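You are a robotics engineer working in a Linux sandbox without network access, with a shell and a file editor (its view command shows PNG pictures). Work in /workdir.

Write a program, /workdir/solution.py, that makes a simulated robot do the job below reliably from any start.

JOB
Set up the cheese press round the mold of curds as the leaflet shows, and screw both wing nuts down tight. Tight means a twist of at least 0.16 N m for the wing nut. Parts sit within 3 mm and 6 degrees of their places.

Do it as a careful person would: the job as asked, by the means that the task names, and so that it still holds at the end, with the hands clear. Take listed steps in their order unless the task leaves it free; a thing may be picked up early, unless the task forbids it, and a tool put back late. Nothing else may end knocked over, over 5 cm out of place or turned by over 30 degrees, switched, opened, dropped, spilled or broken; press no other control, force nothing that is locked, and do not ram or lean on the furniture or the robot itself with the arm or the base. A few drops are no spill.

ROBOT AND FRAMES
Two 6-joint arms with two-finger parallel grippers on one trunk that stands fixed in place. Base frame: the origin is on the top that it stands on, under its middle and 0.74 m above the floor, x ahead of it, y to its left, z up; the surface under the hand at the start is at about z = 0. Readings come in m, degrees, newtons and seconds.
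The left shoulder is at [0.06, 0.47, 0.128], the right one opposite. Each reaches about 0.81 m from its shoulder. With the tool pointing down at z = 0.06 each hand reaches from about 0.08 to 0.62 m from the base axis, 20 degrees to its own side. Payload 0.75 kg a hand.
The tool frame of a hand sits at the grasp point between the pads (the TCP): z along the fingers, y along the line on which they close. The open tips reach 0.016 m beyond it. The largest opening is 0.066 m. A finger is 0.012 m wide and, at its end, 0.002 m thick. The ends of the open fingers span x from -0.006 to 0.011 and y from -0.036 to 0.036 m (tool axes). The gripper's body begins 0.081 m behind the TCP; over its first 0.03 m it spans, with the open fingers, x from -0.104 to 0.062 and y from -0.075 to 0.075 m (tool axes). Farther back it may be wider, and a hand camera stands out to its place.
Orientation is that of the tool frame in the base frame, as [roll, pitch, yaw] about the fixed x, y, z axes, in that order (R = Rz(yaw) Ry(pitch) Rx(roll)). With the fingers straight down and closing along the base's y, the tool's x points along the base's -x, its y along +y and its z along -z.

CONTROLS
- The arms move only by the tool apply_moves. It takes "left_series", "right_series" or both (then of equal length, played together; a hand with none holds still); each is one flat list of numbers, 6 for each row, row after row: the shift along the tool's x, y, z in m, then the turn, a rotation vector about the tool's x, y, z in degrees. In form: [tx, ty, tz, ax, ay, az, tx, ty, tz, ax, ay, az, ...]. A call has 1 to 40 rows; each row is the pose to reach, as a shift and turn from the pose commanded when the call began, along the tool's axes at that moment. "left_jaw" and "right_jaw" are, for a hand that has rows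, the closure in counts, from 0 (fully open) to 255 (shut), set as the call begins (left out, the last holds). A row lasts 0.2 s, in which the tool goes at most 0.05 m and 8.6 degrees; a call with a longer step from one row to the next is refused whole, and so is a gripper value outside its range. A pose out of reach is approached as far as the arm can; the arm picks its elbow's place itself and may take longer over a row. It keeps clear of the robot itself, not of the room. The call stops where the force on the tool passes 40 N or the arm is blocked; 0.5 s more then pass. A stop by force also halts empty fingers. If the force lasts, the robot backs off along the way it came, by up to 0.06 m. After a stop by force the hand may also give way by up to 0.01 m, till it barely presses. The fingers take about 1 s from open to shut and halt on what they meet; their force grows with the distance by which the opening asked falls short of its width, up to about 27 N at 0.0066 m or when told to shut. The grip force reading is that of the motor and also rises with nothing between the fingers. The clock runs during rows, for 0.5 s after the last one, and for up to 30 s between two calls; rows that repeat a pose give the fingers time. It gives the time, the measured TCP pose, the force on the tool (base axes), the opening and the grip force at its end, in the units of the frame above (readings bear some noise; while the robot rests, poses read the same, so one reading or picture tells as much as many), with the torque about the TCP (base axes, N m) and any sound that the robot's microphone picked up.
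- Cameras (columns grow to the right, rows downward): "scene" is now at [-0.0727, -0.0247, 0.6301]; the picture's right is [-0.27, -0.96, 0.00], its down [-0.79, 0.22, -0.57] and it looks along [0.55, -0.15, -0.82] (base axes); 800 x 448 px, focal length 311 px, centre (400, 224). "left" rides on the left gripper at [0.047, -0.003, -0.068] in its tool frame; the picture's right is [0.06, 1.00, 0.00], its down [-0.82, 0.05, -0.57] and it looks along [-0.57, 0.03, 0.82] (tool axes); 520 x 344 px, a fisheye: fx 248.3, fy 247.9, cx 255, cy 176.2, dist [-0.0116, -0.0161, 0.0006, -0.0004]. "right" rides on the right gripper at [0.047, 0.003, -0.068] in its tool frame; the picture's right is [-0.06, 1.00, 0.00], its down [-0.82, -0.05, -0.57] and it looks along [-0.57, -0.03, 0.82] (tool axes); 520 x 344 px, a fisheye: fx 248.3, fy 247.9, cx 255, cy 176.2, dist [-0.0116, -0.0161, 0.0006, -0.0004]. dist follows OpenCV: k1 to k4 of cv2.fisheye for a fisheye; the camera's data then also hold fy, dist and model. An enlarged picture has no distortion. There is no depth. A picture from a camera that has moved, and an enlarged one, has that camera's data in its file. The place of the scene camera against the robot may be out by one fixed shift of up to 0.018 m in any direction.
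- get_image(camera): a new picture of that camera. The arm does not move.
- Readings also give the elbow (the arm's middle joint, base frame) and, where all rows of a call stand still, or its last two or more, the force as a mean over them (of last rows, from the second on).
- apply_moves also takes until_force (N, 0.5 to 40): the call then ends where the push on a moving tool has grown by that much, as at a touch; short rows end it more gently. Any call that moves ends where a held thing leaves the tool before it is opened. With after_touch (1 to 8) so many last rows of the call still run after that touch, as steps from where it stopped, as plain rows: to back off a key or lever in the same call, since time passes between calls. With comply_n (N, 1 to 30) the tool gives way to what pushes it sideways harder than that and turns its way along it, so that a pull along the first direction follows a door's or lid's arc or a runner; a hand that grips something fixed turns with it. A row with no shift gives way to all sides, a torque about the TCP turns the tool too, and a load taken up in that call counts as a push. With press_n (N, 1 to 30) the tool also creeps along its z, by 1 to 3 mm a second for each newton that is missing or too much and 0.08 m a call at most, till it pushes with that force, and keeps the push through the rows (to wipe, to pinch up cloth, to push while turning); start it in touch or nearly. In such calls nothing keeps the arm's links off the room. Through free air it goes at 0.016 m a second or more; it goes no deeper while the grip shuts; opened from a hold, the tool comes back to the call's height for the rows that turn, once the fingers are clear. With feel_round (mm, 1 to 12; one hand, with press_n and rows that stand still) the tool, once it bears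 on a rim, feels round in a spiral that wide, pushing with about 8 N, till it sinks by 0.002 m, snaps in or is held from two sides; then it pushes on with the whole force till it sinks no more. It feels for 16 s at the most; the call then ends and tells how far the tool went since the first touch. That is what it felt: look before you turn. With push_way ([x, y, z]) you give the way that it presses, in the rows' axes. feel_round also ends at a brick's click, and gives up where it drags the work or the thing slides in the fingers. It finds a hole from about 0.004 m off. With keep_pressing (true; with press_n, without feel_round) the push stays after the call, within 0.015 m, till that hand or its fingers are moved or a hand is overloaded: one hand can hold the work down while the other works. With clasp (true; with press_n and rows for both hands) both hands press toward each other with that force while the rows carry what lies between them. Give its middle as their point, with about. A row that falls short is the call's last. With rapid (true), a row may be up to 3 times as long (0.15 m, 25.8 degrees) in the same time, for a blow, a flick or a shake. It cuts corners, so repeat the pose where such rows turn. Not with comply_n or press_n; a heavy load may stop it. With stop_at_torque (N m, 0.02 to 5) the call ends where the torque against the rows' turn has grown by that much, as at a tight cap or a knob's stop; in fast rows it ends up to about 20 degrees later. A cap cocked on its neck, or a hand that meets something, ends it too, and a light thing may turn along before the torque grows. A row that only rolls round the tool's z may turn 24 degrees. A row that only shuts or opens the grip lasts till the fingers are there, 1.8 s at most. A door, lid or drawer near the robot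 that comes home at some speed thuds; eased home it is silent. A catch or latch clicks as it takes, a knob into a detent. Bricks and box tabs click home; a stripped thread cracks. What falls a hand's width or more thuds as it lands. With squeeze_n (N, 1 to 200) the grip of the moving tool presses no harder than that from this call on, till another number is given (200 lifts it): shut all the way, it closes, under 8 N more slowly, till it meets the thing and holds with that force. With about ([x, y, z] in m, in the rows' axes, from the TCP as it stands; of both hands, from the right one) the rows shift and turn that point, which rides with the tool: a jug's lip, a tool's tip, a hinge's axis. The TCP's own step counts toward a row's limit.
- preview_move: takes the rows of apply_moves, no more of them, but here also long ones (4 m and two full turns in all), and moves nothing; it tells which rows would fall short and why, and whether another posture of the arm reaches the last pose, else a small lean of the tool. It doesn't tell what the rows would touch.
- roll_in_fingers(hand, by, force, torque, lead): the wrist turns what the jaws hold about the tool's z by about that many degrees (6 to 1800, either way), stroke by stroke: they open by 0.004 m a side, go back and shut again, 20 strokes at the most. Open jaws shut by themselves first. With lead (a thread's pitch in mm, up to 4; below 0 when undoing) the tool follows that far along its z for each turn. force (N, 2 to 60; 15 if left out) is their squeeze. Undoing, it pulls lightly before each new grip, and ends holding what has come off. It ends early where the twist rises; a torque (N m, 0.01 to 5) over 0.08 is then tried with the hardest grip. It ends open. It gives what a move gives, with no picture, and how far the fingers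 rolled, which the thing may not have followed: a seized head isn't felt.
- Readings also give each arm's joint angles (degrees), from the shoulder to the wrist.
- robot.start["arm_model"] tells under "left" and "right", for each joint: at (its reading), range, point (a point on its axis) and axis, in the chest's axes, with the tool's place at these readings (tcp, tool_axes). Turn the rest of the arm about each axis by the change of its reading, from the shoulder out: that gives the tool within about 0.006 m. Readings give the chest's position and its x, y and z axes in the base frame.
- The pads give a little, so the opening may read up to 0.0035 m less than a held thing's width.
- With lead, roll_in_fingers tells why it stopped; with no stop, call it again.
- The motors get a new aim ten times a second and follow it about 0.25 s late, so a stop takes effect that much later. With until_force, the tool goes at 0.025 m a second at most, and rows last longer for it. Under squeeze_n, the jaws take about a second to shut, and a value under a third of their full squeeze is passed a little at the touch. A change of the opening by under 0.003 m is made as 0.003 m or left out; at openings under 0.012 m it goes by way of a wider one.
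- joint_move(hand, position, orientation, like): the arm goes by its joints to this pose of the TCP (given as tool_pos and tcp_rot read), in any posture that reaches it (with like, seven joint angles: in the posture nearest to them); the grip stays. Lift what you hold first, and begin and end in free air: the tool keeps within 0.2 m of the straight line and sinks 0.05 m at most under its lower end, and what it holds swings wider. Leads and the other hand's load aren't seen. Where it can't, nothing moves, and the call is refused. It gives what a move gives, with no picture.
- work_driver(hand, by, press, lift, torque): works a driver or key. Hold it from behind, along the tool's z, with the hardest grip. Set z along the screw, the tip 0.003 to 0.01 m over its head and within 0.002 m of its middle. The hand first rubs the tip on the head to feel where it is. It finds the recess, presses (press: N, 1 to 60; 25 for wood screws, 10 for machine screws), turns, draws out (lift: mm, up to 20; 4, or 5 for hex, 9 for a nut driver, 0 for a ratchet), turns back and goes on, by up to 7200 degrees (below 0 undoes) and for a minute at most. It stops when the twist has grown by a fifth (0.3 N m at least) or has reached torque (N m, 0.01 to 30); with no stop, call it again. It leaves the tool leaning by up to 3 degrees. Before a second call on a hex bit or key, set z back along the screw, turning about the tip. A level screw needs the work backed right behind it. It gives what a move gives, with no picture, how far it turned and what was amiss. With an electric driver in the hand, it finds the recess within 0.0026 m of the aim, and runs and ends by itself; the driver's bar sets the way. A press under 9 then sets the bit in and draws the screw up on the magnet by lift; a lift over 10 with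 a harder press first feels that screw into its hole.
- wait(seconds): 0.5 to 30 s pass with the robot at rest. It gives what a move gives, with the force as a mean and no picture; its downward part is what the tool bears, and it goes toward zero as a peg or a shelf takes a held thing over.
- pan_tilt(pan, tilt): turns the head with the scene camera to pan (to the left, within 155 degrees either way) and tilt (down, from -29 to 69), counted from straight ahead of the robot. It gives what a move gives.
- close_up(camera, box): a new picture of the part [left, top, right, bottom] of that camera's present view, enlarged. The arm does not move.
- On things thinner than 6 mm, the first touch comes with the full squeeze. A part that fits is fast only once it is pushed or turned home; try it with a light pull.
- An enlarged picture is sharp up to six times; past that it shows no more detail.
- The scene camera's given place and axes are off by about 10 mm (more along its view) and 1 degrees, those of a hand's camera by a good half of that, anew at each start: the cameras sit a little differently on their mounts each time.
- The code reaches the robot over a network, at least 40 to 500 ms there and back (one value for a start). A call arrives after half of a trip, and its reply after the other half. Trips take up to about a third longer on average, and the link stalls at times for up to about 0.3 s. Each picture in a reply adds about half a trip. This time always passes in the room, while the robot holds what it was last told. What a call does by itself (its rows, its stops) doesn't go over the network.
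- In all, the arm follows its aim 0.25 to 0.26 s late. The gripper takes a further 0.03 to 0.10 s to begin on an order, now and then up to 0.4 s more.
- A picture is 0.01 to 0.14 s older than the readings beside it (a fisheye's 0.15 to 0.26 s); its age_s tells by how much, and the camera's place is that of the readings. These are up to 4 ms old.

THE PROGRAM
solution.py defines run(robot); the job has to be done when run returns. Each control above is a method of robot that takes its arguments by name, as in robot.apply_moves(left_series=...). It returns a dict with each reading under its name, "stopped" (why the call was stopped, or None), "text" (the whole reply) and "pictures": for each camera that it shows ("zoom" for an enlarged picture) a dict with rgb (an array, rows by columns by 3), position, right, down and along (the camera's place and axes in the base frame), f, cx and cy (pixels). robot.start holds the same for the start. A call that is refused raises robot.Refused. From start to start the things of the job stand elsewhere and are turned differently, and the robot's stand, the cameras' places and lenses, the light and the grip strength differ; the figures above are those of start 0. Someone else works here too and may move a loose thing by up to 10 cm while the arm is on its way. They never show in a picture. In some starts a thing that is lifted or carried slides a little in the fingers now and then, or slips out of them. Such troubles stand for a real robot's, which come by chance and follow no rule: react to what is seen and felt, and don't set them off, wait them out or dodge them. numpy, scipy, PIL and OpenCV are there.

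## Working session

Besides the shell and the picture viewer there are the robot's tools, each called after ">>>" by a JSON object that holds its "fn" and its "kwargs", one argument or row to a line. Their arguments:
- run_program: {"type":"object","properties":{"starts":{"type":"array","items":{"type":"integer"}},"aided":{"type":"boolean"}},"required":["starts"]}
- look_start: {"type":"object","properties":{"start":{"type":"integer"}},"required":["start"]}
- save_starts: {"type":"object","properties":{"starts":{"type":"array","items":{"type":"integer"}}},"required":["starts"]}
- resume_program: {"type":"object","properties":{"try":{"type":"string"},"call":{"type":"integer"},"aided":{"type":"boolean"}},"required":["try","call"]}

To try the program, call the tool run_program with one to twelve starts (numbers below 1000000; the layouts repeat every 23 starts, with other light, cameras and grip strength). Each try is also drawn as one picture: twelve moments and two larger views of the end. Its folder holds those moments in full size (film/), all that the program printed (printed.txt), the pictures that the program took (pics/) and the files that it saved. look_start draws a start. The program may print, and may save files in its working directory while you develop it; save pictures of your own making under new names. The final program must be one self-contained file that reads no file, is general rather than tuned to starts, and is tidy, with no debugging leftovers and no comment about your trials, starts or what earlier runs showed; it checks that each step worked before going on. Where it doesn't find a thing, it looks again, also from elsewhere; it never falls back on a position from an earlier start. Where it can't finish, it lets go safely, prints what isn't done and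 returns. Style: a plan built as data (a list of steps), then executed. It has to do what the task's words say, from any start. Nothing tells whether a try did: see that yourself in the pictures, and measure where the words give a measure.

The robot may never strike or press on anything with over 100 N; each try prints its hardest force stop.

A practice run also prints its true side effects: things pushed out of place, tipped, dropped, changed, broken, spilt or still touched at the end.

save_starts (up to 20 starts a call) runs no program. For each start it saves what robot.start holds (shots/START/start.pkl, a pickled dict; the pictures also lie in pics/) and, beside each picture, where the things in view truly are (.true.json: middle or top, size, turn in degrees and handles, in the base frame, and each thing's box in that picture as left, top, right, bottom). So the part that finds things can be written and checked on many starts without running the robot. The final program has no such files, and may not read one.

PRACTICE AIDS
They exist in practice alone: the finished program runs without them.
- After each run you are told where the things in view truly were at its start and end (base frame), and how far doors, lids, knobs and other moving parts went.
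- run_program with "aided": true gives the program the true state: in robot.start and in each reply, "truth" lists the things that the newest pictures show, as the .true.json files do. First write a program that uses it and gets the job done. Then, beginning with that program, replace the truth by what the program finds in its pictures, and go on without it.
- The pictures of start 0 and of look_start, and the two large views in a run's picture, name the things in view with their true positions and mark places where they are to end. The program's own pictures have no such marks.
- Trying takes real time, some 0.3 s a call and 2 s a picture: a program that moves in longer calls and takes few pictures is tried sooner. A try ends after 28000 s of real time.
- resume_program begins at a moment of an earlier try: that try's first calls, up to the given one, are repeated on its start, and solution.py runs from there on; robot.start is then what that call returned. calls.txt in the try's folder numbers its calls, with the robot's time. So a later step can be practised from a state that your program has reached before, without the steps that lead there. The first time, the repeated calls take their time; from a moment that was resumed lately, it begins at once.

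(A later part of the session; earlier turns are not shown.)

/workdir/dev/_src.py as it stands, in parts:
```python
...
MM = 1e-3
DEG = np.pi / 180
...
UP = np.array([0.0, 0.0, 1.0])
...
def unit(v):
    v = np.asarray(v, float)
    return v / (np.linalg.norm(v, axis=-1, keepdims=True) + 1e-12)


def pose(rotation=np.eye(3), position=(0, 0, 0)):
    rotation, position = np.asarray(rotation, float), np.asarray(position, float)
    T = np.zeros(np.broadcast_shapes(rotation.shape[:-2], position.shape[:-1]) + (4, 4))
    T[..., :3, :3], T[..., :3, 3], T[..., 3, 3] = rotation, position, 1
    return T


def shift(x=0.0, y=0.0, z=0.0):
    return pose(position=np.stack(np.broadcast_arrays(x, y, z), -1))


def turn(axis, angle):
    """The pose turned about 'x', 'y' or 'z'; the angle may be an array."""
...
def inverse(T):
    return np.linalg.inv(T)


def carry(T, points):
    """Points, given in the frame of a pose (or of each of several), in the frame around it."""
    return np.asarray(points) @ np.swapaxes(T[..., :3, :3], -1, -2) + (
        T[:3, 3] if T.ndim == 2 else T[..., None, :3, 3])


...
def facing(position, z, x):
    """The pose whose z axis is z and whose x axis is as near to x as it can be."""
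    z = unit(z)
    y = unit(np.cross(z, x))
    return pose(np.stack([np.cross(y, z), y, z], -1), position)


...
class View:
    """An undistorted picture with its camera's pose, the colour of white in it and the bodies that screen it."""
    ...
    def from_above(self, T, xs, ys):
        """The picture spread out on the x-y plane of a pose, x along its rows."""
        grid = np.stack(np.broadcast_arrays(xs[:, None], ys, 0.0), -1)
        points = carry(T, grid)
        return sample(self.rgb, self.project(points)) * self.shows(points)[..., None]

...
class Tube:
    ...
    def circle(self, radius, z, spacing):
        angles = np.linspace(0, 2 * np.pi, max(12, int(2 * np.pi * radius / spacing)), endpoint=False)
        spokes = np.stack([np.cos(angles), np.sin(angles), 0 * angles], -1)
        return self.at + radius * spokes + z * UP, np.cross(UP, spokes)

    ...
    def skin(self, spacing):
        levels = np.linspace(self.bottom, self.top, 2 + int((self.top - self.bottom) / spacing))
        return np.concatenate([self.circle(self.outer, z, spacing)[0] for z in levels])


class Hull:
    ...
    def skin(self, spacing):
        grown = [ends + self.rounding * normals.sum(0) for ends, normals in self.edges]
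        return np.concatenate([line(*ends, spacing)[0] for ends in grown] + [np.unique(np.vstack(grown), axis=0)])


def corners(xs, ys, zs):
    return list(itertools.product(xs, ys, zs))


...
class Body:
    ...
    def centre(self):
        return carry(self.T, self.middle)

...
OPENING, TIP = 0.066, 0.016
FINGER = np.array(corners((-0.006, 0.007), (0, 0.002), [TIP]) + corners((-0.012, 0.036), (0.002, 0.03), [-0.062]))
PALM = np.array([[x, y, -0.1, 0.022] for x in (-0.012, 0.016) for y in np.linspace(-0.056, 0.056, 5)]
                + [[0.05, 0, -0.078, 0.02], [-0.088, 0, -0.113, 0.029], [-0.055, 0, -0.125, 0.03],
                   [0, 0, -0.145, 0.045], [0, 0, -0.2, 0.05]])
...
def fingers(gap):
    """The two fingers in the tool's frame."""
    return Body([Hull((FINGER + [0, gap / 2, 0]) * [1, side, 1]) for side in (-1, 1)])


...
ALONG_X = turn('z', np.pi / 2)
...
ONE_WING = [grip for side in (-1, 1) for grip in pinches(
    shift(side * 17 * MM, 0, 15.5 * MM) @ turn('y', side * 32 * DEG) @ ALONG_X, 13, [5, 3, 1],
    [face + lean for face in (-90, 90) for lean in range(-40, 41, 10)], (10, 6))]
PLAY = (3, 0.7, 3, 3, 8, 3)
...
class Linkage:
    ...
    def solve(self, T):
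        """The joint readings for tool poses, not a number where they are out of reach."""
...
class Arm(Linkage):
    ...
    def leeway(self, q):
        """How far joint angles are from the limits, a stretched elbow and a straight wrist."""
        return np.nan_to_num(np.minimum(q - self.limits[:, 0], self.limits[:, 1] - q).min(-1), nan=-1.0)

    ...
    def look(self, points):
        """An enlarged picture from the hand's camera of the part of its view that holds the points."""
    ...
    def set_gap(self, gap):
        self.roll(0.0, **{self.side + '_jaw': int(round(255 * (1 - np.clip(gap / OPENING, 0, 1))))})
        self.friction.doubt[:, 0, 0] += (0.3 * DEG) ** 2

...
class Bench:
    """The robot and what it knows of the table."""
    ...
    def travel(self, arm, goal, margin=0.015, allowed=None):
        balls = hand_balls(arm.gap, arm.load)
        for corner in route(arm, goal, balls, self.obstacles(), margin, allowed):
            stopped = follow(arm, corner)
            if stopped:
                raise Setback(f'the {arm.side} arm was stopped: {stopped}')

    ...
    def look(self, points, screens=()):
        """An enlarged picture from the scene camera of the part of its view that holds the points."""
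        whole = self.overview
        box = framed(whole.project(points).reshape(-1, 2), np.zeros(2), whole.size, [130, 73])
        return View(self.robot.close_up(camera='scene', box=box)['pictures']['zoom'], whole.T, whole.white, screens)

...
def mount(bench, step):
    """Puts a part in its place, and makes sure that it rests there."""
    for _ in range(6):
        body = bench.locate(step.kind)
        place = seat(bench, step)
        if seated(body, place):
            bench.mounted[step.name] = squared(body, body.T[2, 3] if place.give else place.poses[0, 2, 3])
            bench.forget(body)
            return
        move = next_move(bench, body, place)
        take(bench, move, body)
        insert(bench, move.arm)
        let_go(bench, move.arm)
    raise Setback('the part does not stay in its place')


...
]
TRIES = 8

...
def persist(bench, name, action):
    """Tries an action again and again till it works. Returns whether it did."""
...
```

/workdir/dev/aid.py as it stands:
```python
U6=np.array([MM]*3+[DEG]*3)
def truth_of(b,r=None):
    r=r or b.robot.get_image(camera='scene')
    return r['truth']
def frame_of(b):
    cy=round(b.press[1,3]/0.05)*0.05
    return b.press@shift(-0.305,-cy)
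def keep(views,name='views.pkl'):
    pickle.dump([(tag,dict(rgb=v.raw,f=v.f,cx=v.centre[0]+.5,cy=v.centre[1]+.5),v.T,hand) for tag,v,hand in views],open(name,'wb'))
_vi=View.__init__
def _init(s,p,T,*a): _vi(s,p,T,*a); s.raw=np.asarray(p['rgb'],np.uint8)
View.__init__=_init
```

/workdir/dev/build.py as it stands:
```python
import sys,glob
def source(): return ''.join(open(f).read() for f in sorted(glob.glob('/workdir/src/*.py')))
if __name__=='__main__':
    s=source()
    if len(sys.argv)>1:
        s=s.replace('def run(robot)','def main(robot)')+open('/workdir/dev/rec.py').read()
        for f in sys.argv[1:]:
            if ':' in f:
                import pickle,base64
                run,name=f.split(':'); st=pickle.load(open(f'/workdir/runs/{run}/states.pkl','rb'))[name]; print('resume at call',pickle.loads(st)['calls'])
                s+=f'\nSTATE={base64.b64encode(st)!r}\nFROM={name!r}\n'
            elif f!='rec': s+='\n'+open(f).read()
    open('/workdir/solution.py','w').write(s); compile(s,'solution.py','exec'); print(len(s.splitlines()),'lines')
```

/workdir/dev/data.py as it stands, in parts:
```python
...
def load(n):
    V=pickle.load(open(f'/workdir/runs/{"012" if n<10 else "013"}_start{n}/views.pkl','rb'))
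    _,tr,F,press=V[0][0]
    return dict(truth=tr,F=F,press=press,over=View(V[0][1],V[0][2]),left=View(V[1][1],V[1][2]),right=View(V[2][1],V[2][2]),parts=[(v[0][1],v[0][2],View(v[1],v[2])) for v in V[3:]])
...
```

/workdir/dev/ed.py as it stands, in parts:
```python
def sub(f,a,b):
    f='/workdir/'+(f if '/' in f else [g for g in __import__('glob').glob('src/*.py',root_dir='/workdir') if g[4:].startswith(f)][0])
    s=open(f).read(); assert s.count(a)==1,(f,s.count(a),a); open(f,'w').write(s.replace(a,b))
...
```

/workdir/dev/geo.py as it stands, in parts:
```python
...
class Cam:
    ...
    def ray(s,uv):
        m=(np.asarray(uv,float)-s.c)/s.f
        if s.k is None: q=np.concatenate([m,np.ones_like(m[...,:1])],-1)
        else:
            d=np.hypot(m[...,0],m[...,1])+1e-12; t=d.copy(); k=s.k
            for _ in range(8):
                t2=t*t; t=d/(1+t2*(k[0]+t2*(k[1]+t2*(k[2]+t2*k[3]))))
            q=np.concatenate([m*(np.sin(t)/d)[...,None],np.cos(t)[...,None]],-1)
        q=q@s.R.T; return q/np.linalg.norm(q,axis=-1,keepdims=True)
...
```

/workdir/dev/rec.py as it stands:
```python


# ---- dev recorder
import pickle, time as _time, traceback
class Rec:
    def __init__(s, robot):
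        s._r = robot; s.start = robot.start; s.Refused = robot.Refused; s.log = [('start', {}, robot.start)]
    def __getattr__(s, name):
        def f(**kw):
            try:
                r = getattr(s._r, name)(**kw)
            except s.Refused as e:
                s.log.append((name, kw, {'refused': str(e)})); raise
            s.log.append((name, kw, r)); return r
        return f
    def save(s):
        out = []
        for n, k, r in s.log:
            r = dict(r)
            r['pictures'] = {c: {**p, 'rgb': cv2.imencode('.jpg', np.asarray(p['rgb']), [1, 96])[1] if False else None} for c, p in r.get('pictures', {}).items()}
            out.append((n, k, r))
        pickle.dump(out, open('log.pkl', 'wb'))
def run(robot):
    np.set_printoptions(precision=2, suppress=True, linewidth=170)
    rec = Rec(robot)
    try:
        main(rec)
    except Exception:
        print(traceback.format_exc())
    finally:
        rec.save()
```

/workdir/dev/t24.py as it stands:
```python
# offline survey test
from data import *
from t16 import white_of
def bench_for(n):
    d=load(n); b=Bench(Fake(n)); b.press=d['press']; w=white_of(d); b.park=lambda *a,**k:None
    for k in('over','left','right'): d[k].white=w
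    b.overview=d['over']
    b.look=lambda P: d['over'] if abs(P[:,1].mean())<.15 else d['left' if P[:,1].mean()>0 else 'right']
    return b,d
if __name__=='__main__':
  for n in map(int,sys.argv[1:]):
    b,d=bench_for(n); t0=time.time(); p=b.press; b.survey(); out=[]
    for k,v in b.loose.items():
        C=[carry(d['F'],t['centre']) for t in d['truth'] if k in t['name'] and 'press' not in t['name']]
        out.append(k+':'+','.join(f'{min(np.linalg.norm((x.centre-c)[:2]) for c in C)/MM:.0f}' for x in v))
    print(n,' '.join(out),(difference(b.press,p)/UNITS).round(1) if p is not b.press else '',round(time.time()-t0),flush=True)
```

```bash
cd /workdir; grep -h "found" runs/029_start3/trace.txt | head -3 | cut -c1-400; grep -h "found" runs/029_start4/trace.txt | tail -5 | cut -c1-400;  grep -h "found" runs/029_start6/trace.txt | head -4 | cut -c1-400; ls dev pics | head -120
```

```text
[57] found 2 views 13 s {'pan': [[204, 306, 21]], 'mold': [[495, 325, 53]], 'follower': [[335, -211, 25]], 'pusher': [[317, -383, 34]], 'bar': [[468, -230, 20]], 'collar': [[147, -326, 6], [164, -148, 11]], 'nut': [[134, -151, 9], [163, -406, 9]]}
[82] found 2 views 11 s {'pan': [[204, 306, 21]], 'mold': [[495, 325, 53]], 'follower': [[335, -211, 25]], 'pusher': [[317, -383, 34]], 'bar': [[468, -230, 20]], 'collar': [[147, -326, 6], [164, -148, 11]], 'nut': [[134, -151, 9], [163, -406, 9]]}
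[106] found 2 views 11 s {'pan': [[204, 306, 21]], 'mold': [[495, 325, 53]], 'follower': [[335, -211, 25]], 'pusher': [[317, -383, 34]], 'bar': [[468, -230, 20]], 'collar': [[147, -326, 6], [164, -148, 11]], 'nut': [[134, -151, 9], [163, -406, 9]]}
[608] found 2 views 13 s {'pan': [[182, 323, 21]], 'mold': [[472, 351, 52]], 'follower': [[355, -229, 25]], 'pusher': [[393, -429, 34]], 'bar': [[451, -304, 20]], 'collar': [[248, -256, 16], [166, -268, 6]], 'nut': [[158, -148, 11], [304, -368, 19]]}
[697] found 2 views 13 s {'pan': [[182, 323, 21]], 'mold': [[472, 351, 52]], 'follower': [[356, -228, 25]], 'pusher': [[395, -429, 34]], 'bar': [[451, -304, 20]], 'collar': [[248, -256, 16], [167, -268, 6]], 'nut': [[307, -375, 21], [158, -148, 11]]}
[712] found 2 views 13 s {'pan': [[182, 323, 21]], 'mold': [[472, 351, 52]], 'follower': [[356, -228, 25]], 'pusher': [[398, -430, 34]], 'bar': [[451, -304, 20]], 'collar': [[248, -256, 16], [166, -268, 6]], 'nut': [[307, -375, 21], [158, -148, 11]]}
[728] found 2 views 13 s {'pan': [[182, 323, 21]], 'mold': [[472, 351, 52]], 'follower': [[356, -229, 25]], 'pusher': [[400, -431, 34]], 'bar': [[452, -304, 20]], 'collar': [[248, -256, 16], [167, -268, 6]], 'nut': [[307, -375, 21], [158, -147, 11]]}
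[743] found 2 views 12 s {'pan': [[182, 323, 21]], 'mold': [[472, 351, 52]], 'follower': [[356, -228, 25]], 'pusher': [[402, -432, 34]], 'bar': [[452, -304, 20]], 'collar': [[248, -256, 16], [167, -268, 6]], 'nut': [[307, -375, 21], [158, -148, 11]]}
[62] found 2 views 17 s {'pan': [[191, 233, 11]], 'mold': [[418, 241, 53]], 'follower': [[352, -281, 25]], 'pusher': [[372, -496, 34]], 'bar': [[478, -310, 20]], 'collar': [[263, -489, 16], [267, -303, 16]], 'nut': [[186, -230, 9], [173, -332, 9]]}
[233] found 2 views 15 s {'pan': [[190, 233, 11]], 'mold': [[418, 241, 53]], 'follower': [[352, -281, 25]], 'pusher': [[372, -496, 34]], 'bar': [[478, -310, 20]], 'collar': [[263, -489, 16], [267, -303, 16]], 'nut': [[173, -332, 9], [145, -110, 11]]}
[402] found 2 views 15 s {'pan': [[190, 233, 11]], 'mold': [[418, 241, 53]], 'follower': [[352, -281, 25]], 'pusher': [[375, -530, 21]], 'bar': [[478, -310, 20]], 'collar': [[263, -489, 16], [267, -303, 16]], 'nut': [[368, -406, 21], [145, -110, 11]]}
[529] found 2 views 14 s {'pan': [[190, 233, 11]], 'mold': [[418, 241, 53]], 'follower': [[352, -281, 25]], 'pusher': [[375, -530, 21]], 'bar': [[479, -310, 20]], 'collar': [[263, -489, 16], [267, -303, 16]], 'nut': [[362, -405, 21], [145, -110, 11]]}
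dev:
_src.py
aid.py
build.py
data.py
e1.py
e10.py
e11.py
e2.py
e3.py
e4.py
e5.py
e6.py
e7.py
e8.py
e9.py
ed.py
explib.py
geo.py
lib.py
mont.py
off.py
rec.py
servo.py
servo2.py
servo3.py
servo4.py
sm.py
t10.py
t11.py
t12.py
t13.py
t14.py
t15.py
t16.py
t17.py
t18.py
t19.py
t20.py
t21.py
t22.py
t23.py
t24.py
t25.py
t26.py
t27.py
t28.py
t29.py
t3.py
t30.py
t31.py
t32.py
t33.py
t33b.py
t34.py
t35.py
t36.py
t37.py
t38.py
t39.py
t4.py
t40.py
t41.py
t5.py
t6.py
t7.py
t8.py
t9.py
trace.py

pics:
a.png
b.png
m.png
m0.png
m12.png
m18.png
m2.png
m6.png
```

```bash
cd /workdir; cat > dev/e12.py <<'E'
def main(robot):
    b=Bench(robot); persist(b,'cal',b.calibrate); a=b.arms[1]; eye=b.overview.eye; P=np.array([0.27,-0.2,0.36]); d=unit(P-eye); n=0; out=[]
    for name,gap in (('y',56),('y',14),('x',56),('x',14)):
        e1=unit(np.cross(d,UP)); e2=np.cross(d,e1); C=[]
        for ang in np.arange(0,360,5)*DEG:
            z=np.cos(ang)*e1+np.sin(ang)*e2
            for s in (1,-1):
                x=np.cross(s*d,z) if name=='y' else d
                T=facing(P,z,x)@shift(z=0.05); q=a.solve(T); C.append((a.leeway(q),q))
        q=max(C,key=lambda c:c[0])[1]; a.set_gap(gap*MM); b.travel(a,q)
        v=b.look(carry(a.T,corners((-.12,.08),(-.08,.08),(-.18,.03)))); out.append((dict(rgb=v.raw,f=v.f,cx=v.centre[0]+.5,cy=v.centre[1]+.5),v.T,a.T,a.gap))
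    pickle.dump(out,open('hand.pkl','wb'))
E
python3 dev/build.py dev/aid.py dev/trace.py dev/e12.py
```

```text
2012 lines
```

>>> {"fn": "run_program", "kwargs": {
  "starts": [1],
  "aided": true
}}

```text
start 1: the program ran to its end; ended at 129 s after 70 calls; force stops 0; side effects: none; picture: runs/030_start1/film.png
truly, at the start (base frame, m): drip pan middle [0.24, 0.305, 0.021], turned -57.0 degrees; cheese mold middle [0.414, 0.319, 0.053], turned -171.0 degrees; follower disc middle [0.333, -0.329, 0.026], turned 0.0 degrees; pusher block middle [0.308, -0.492, 0.035], turned -75.0 degrees; cross bar middle [0.453, -0.395, 0.02], turned 103.0 degrees; thrust collar middle [0.205, -0.224, 0.017], turned 9.0 degrees; thrust collar middle [0.16, -0.369, 0.007], turned -20.0 degrees; wing nut middle [0.215, -0.349, 0.019], turned 166.0 degrees; wing nut middle [0.225, -0.482, 0.019], turned -23.0 degrees; blue peg board middle [0.358, -0.363, 0.009], turned -91.0 degrees; blue cutting board middle [0.341, 0.292, 0.005], turned -93.0 degrees; cheese press base middle [0.305, -0.05, 0.095], turned -90.0 degrees
truly, at the end (base frame, m): drip pan middle [0.24, 0.305, 0.021], turned -57.0 degrees; cheese mold middle [0.414, 0.319, 0.053], turned -171.0 degrees; follower disc middle [0.333, -0.329, 0.026], turned 0.0 degrees; pusher block middle [0.308, -0.492, 0.035], turned -75.0 degrees; cross bar middle [0.453, -0.395, 0.02], turned 103.0 degrees; thrust collar middle [0.205, -0.224, 0.017], turned 9.0 degrees; thrust collar middle [0.16, -0.369, 0.007], turned -20.0 degrees; wing nut middle [0.215, -0.349, 0.019], turned 166.0 degrees; wing nut middle [0.225, -0.482, 0.019], turned -23.0 degrees; cheese press base middle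 [0.305, -0.05, 0.095], turned -90.0 degrees; blue peg board middle [0.358, -0.363, 0.009], turned -91.0 degrees; blue cutting board middle [0.341, 0.292, 0.005], turned -93.0 degrees
cpu 8
```

```bash
cd /workdir/dev; cat > t42.py <<'E'
from data import *
H=pickle.load(open('/workdir/runs/030_start1/hand.pkl','rb')); ims=[]
for k,(p,Tc,T,gap) in enumerate(H):
    v=View(p,Tc); xs=np.arange(-.2,.04,.0004); ys=np.arange(-.13,.1,.0004)
    P=T@(pose(np.array([[0,1,0],[0,0,1],[1,0,0]])) if k<2 else pose(np.array([[0,0,-1],[0,1,0],[1,0,0]])))
    im=np.clip((v.from_above(P,xs,ys)/255)**.5*255,0,255).astype(np.uint8).copy()
    def px(pts):
        e=carry(inverse(P),v.eye); l=carry(inverse(P)@T,pts); q=e+(l-e)*(e[2]/(e[2]-l[...,2:])); return np.stack([(q[...,1]-ys[0])/.0004,(q[...,0]-xs[0])/.0004],-1).astype(int)
    for u in px(fingers(gap).skin(.003)): cv2.circle(im,tuple(u.tolist()),1,(0,255,0),-1)
    for c in PALM: cv2.circle(im,tuple(px(c[:3]).tolist()),int(c[3]/.0004),(255,0,0),1)
    ims.append(im)
cv2.imwrite('/workdir/pics/a.png',np.vstack([np.hstack(ims[:2]),np.hstack(ims[2:])])[...,::-1])
E
python3 t42.py
```

```text
(no output)
```

View /workdir/pics/a.png

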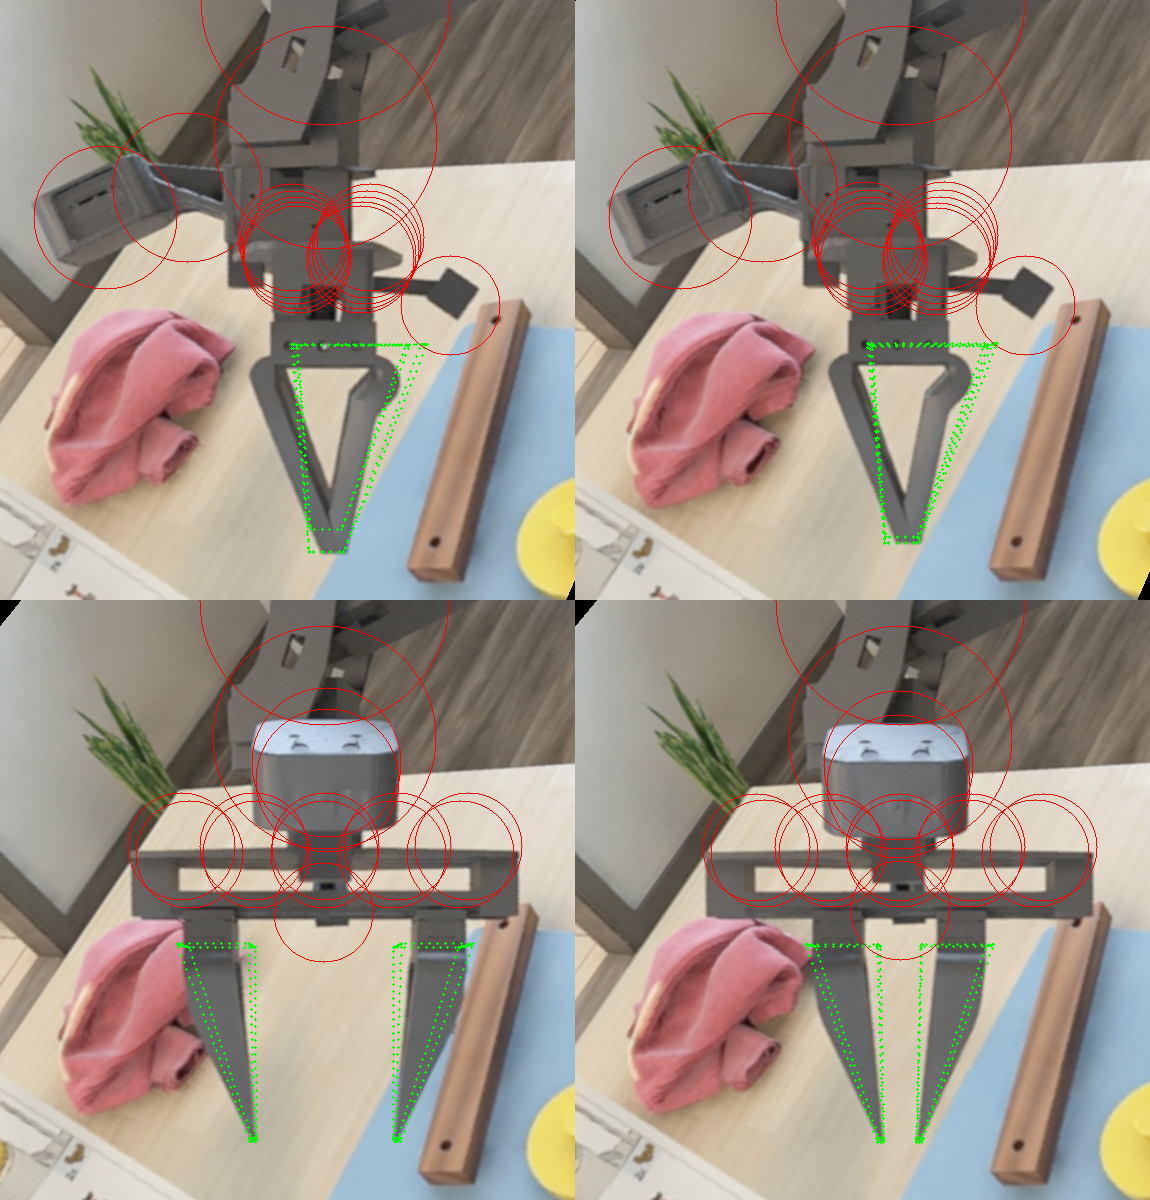

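```bash
cd /workdir/dev; cat ed.py t21.py | cut -c1-250; cp -r ../src /tmp/src_bak4; python3 - <<'E'
from ed import *
sub('c_things',"FINGER = np.array(corners((-0.006, 0.007), (0, 0.002), [TIP]) + corners((-0.012, 0.036), (0.002, 0.03), [-0.062]))",
"FINGER = np.array(corners((-0.006, 0.007), (0, 0.002), [TIP]) + corners((-0.021, 0.023), [0.025], [-0.033])\n                  + corners((-0.028, 0.03), (0.002, 0.026), (-0.048, -0.062)))")
sub('c_zkinds',"""    shift(side * 17 * MM, 0, 15.5 * MM) @ turn('y', side * 32 * DEG) @ ALONG_X, 13, [5, 3, 1],
    [face + lean for face in (-90, 90) for lean in range(-40, 41, 10)], (10, 6))]""",
"""    shift(side * 17.3 * MM, 0, 15.4 * MM) @ turn('y', side * 58 * DEG) @ ALONG_X, 15.8, [6, 4, 2],
    [face + lean for face in (-90, 90) for lean in range(-40, 41, 10)], (9, 5))]""")
sub('k_plan',"TRIES = 8","TRIES = 12")
sub('k_plan',"    for _ in range(6):\n        body = bench.locate","    for _ in range(8):\n        body = bench.locate")
E
cd ..; python3 dev/build.py dev/aid.py dev/trace.py
```

```text
def sub(f,a,b):
    f='/workdir/'+(f if '/' in f else [g for g in __import__('glob').glob('src/*.py',root_dir='/workdir') if g[4:].startswith(f)][0])
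    s=open(f).read(); assert s.count(a)==1,(f,s.count(a),a); open(f,'w').write(s.replace(a,b))
def between(f,a,b,new):
    f='/workdir/'+(f if '/' in f else [g for g in __import__('glob').glob('src/*.py',root_dir='/workdir') if g[4:].startswith(f)][0])
    s=open(f).read(); i=s.index(a); j=s.index(b,i+1) if b else len(s); open(f,'w').write(s[:i]+new+s[j:])
# offline planning test: which moves would be made
from t24 import *
import os
def surveyed(n):
    b,d=bench_for(n); f=f'/tmp/sv{n}.pkl'
    if not os.path.exists(f):
        b.survey(); pickle.dump(([x.T for x in b.boards],{k:[x.T for x in v] for k,v in b.loose.items()}),open(f,'wb'))
    Bs,L=pickle.load(open(f,'rb')); b.boards=[s.at(T) for s,T in zip((BOARD,BOARD,PEGS),Bs)]; b.loose={k:[KINDS[k].shape.at(T) for T in v] for k,v in L.items()}
    for a in b.arms: a.shoulder=d['F']@a.shoulder
    for k in ('collar','nut','pusher'):
        C=[(t,carry(d['F'],t['centre'])) for t in d['truth'] if k in t['name'] and 'press' not in t['name']]; new=[]
        for t,c in C:
            near=[x for x in b.loose[k] if np.linalg.norm(x.centre-c)<.025]; body=near[0] if near else KINDS[k].shape
            ax=unit(body.T[:3,2]*[1,1,0]+1e-6); tl=t['tilt']*DEG
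            T=facing(c,ax*np.sin(tl)+UP*np.cos(tl),np.cross(ax,UP)) if tl>.1 else shift(*c)@turn('z',heading(body.T))
            if k=='nut' and 85<t['tilt']<95: T=T@turn('z',20*DEG*(t['foot_top_z'][1]-t['foot_top_z'][0]>.03))
            body=body.at(T@shift(*-body.middle)); v=min(d['parts'],key=lambda p:np.linalg.norm(p[1]-c))[2]
            if tl>.1 or k=='nut':
                S=[body.at(shift(*c)@turn('z',y*DEG)@shift(*-c)@body.T@turn('z',r*DEG)) for y in (-20,0,20) for r in ((-40,-20,0,20) if k=='nut' else (0,))]
                if k=='collar': S=[body.at(shift(*c)@turn('z',y*DEG)@shift(*-c)@body.T) for y in range(0,360,20)]
                S=[fitted(s,[v],[.7,.7,.3,4,4,4],(2,1,1)) for s in S]
                body=max(S,key=lambda s:edge_support(s,[v])+min(0,*(o.distance(s.skin(.003)).min()+.0005 for o in floors(b.boards)))/.02)
            new.append(body)
        b.loose[k]=new
    return b,d
if __name__=='__main__':
  for n in map(int,sys.argv[1:]):
    b,d=surveyed(n); out=[]; t0=time.time()
    ln=lambda T:round(np.arccos(-T[2,2])/DEG)
    for st in PLAN[2:11]:
        body=b.loose[st.kind][0]; s=st.kind[:3]+':'; place=seat(b,st)
        for i in range(4):
            try: m=next_move(b,body,place)
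            except Setback: s+='FAIL'; break
            s+=f"{m.arm.side[0].upper()}{ln(m.body.T@m.grip.T)}/{ln(m.goal@m.grip.T)}{('w' if abs(m.grip.T[0,3])>.009 else 'h') if abs(m.grip.width-.013)<1e-4 else 's' if m.grip.sink else ''}({m.grip.cost:.1f},{m.cost:.1f})"
            b.forget(body); body=body.at(m.goal); tl=tilt(m.goal)/DEG
            if m.place is place: break
            if tl<45: body=squared(body,b.level(body.centre))
            elif st.kind=='nut': body=body.at(body.T@turn('z',20*DEG))
            s+='@%d,%d'%tuple(body.centre[:2]*100)+f't{tl:.0f} '
            b.loose[st.kind].insert(0,body)
        b.forget(body); b.mounted[st.name]=body.at(place.poses[0])
        if st.kind=='nut' or 'FAIL' in s or '@' in s: out.append(s)
    print(n,' | '.join(out),round(time.time()-t0),'s',flush=True)
2000 lines
```

```bash
cd /workdir/dev; sed -i "s/if abs(m.grip.width-.013)<1e-4 else/if m.grip.width<.016 and st.kind=='nut' else/" t21.py; (python3 t21.py 0 2 4 6 8 10 12 14 16 18 > /tmp/o1.txt 2>&1 & python3 t21.py 1 3 5 7 9 11 13 15 17 19 > /tmp/o2.txt 2>&1; wait); cat /tmp/o1.txt /tmp/o2.txt | sort -n | cut -c1-420
```

```text
0 nut:R23/38(0.4,3.0)@36,-41t30 R0/0(0.0,0.4) | nut:R9/51w(1.8,5.3)@14,-8t30 L0/0(0.0,0.5) 13 s
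1 nut:R16/45(0.2,3.7)@37,-41t30 R0/0(0.0,0.4) | nut:R13/45(0.2,3.8)@13,-8t30 L0/0(0.0,0.3) 17 s
2 nut:R22/37(0.4,2.8)@37,-29t30 R0/0(0.0,0.4) | nut:R26/23s(4.0,5.9)@13,-8t30 L0/0(0.0,0.3) 22 s
3 col:R29/30(0.0,3.6)@14,0t30 L0/0(0.4,1.4) | nut:R32/30(0.4,2.7)@14,-13t30 R0/0(0.0,0.4) | nut:R26/40w(1.4,5.3)@30,-37t90 R16/49w(1.2,4.0)@14,-8t30 L0/0(0.0,0.4) 35 s
4 nut:R18/49w(1.0,4.2)@38,-30t30 R0/0(0.0,0.4) | nut:R11/51w(1.2,4.6)@13,-8t30 L0/0(0.0,0.3) 16 s
5 pus:R37/42(0.0,2.6)@38,-30t10 R0/0(0.0,0.3) | nut:R18/45(0.4,3.1)@36,-41t30 R0/0(0.0,0.4) | nut:R17/49w(1.4,5.7)@13,-8t30 L0/0(0.0,0.5) 18 s
6 nut:R24/37(1.0,4.4)@14,-13t30 R0/0(0.0,0.4) | nut:R20/51w(1.4,4.5)@13,-8t30 L0/0(0.0,0.4) 18 s
7 col:R0/0(0.2,0.6)@14,-4t0 L0/0(0.4,1.4) | nut:R20/51w(1.4,4.6)@30,-36t30 R0/0(0.0,0.5) | nut:R20/51w(1.4,4.5)@14,-8t30 L0/0(0.0,0.3) 23 s
8 nut:R18/49w(1.2,4.6)@36,-41t30 R0/0(0.0,0.4) | nut:R4/20h(0.8,3.5)@30,-37t90 R16/49w(1.0,4.1)@14,-8t30 L0/0(0.0,0.6) 29 s
9 col:R24/37(0.2,2.7)@13,-8t30 L0/0(0.4,1.4) | nut:R21/38(0.2,2.6)@36,-40t30 R0/0(0.0,0.4) | nut:R31/30(0.4,2.7)@15,12t30 L0/0(0.0,0.4) 21 s
10 nut:R23/38(0.4,2.8)@37,-40t30 R0/0(0.0,0.4) | nut:R25/47w(1.4,4.5)@13,-7t30 L0/0(0.0,0.4) 16 s
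11 nut:R1/0(0.4,0.9)@38,-30t0 R0/0(0.0,0.4) | nut:R16/45(0.4,3.0)@13,-8t30 L0/0(0.0,0.4) 15 s
12 col:R33/37(0.0,2.9)@30,-37t30 R0/0(0.4,1.5) | col:R22/7(0.4,1.6)@14,0t15 L0/0(0.4,1.4) | nut:R38/23(0.4,3.3)@14,0t30 R0/0(0.2,2.2) | nut:R20/49w(1.4,4.8)@14,-8t30 L0/0(0.0,0.4) 48 s
13 nut:R14/55w(1.4,5.0)@37,-40t30 R0/0(0.0,0.4) | nut:R31/30(0.4,2.7)@14,7t30 L0/0(0.0,0.4) 17 s
14 nut:R53/0h(0.3,2.7)@14,0t90 L13/55w(1.2,4.6)@13,8t30 R0/0(0.0,0.4) | nut:R46/0h(0.6,2.4)@14,0t90 L13/55w(1.2,4.5)@27,27t30 L0/0(0.0,0.5) 21 s
15 nut:R18/49w(1.2,4.2)@37,-40t30 R0/0(0.0,0.4) | nut:R17/45(0.4,3.0)@13,-8t30 L0/0(0.0,0.3) 14 s
16 pus:R13/8(0.0,0.9)@14,8t90 L53/28(0.0,3.1)@14,0t10 R0/0(0.0,0.3) | nut:R16/45(0.4,4.0)@36,-41t30 R0/0(0.0,0.4) | nut:R28/49w(1.4,4.8)@14,-8t30 L0/0(0.0,0.6) 21 s
17 pus:R38/42(0.0,2.6)@13,-8t10 L0/0(0.0,0.3) | col:R21/7(0.2,1.2)@14,0t15 L0/0(0.4,1.4) | nut:R31/30(0.4,2.7)@29,-36t30 R0/0(0.0,0.5) | nut:R16/45(0.4,3.2)@13,-8t30 L0/0(0.0,0.3) 20 s
18 col:R0/0(0.2,0.6)@14,-4t0 L0/0(0.4,1.4) | nut:R18/0h(0.8,1.4)@27,-27t90 R16/49w(1.0,3.9)@27,-27t30 R0/0(0.0,0.4) | nut:R7/8(0.0,0.8)@14,-8t0 L0/0(0.0,0.4) 17 s
19 pus:R39/42(0.4,3.7)@14,0t10 L0/0(0.0,0.3) | col:R0/0(0.2,0.9)@14,-4t0 L0/0(0.4,1.4) | nut:R17/15(0.2,1.2)@37,-30t15 R0/0(0.0,0.4) | nut:R14/51w(1.4,5.1)@14,-8t30 L0/0(0.0,0.4) 23 s
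```

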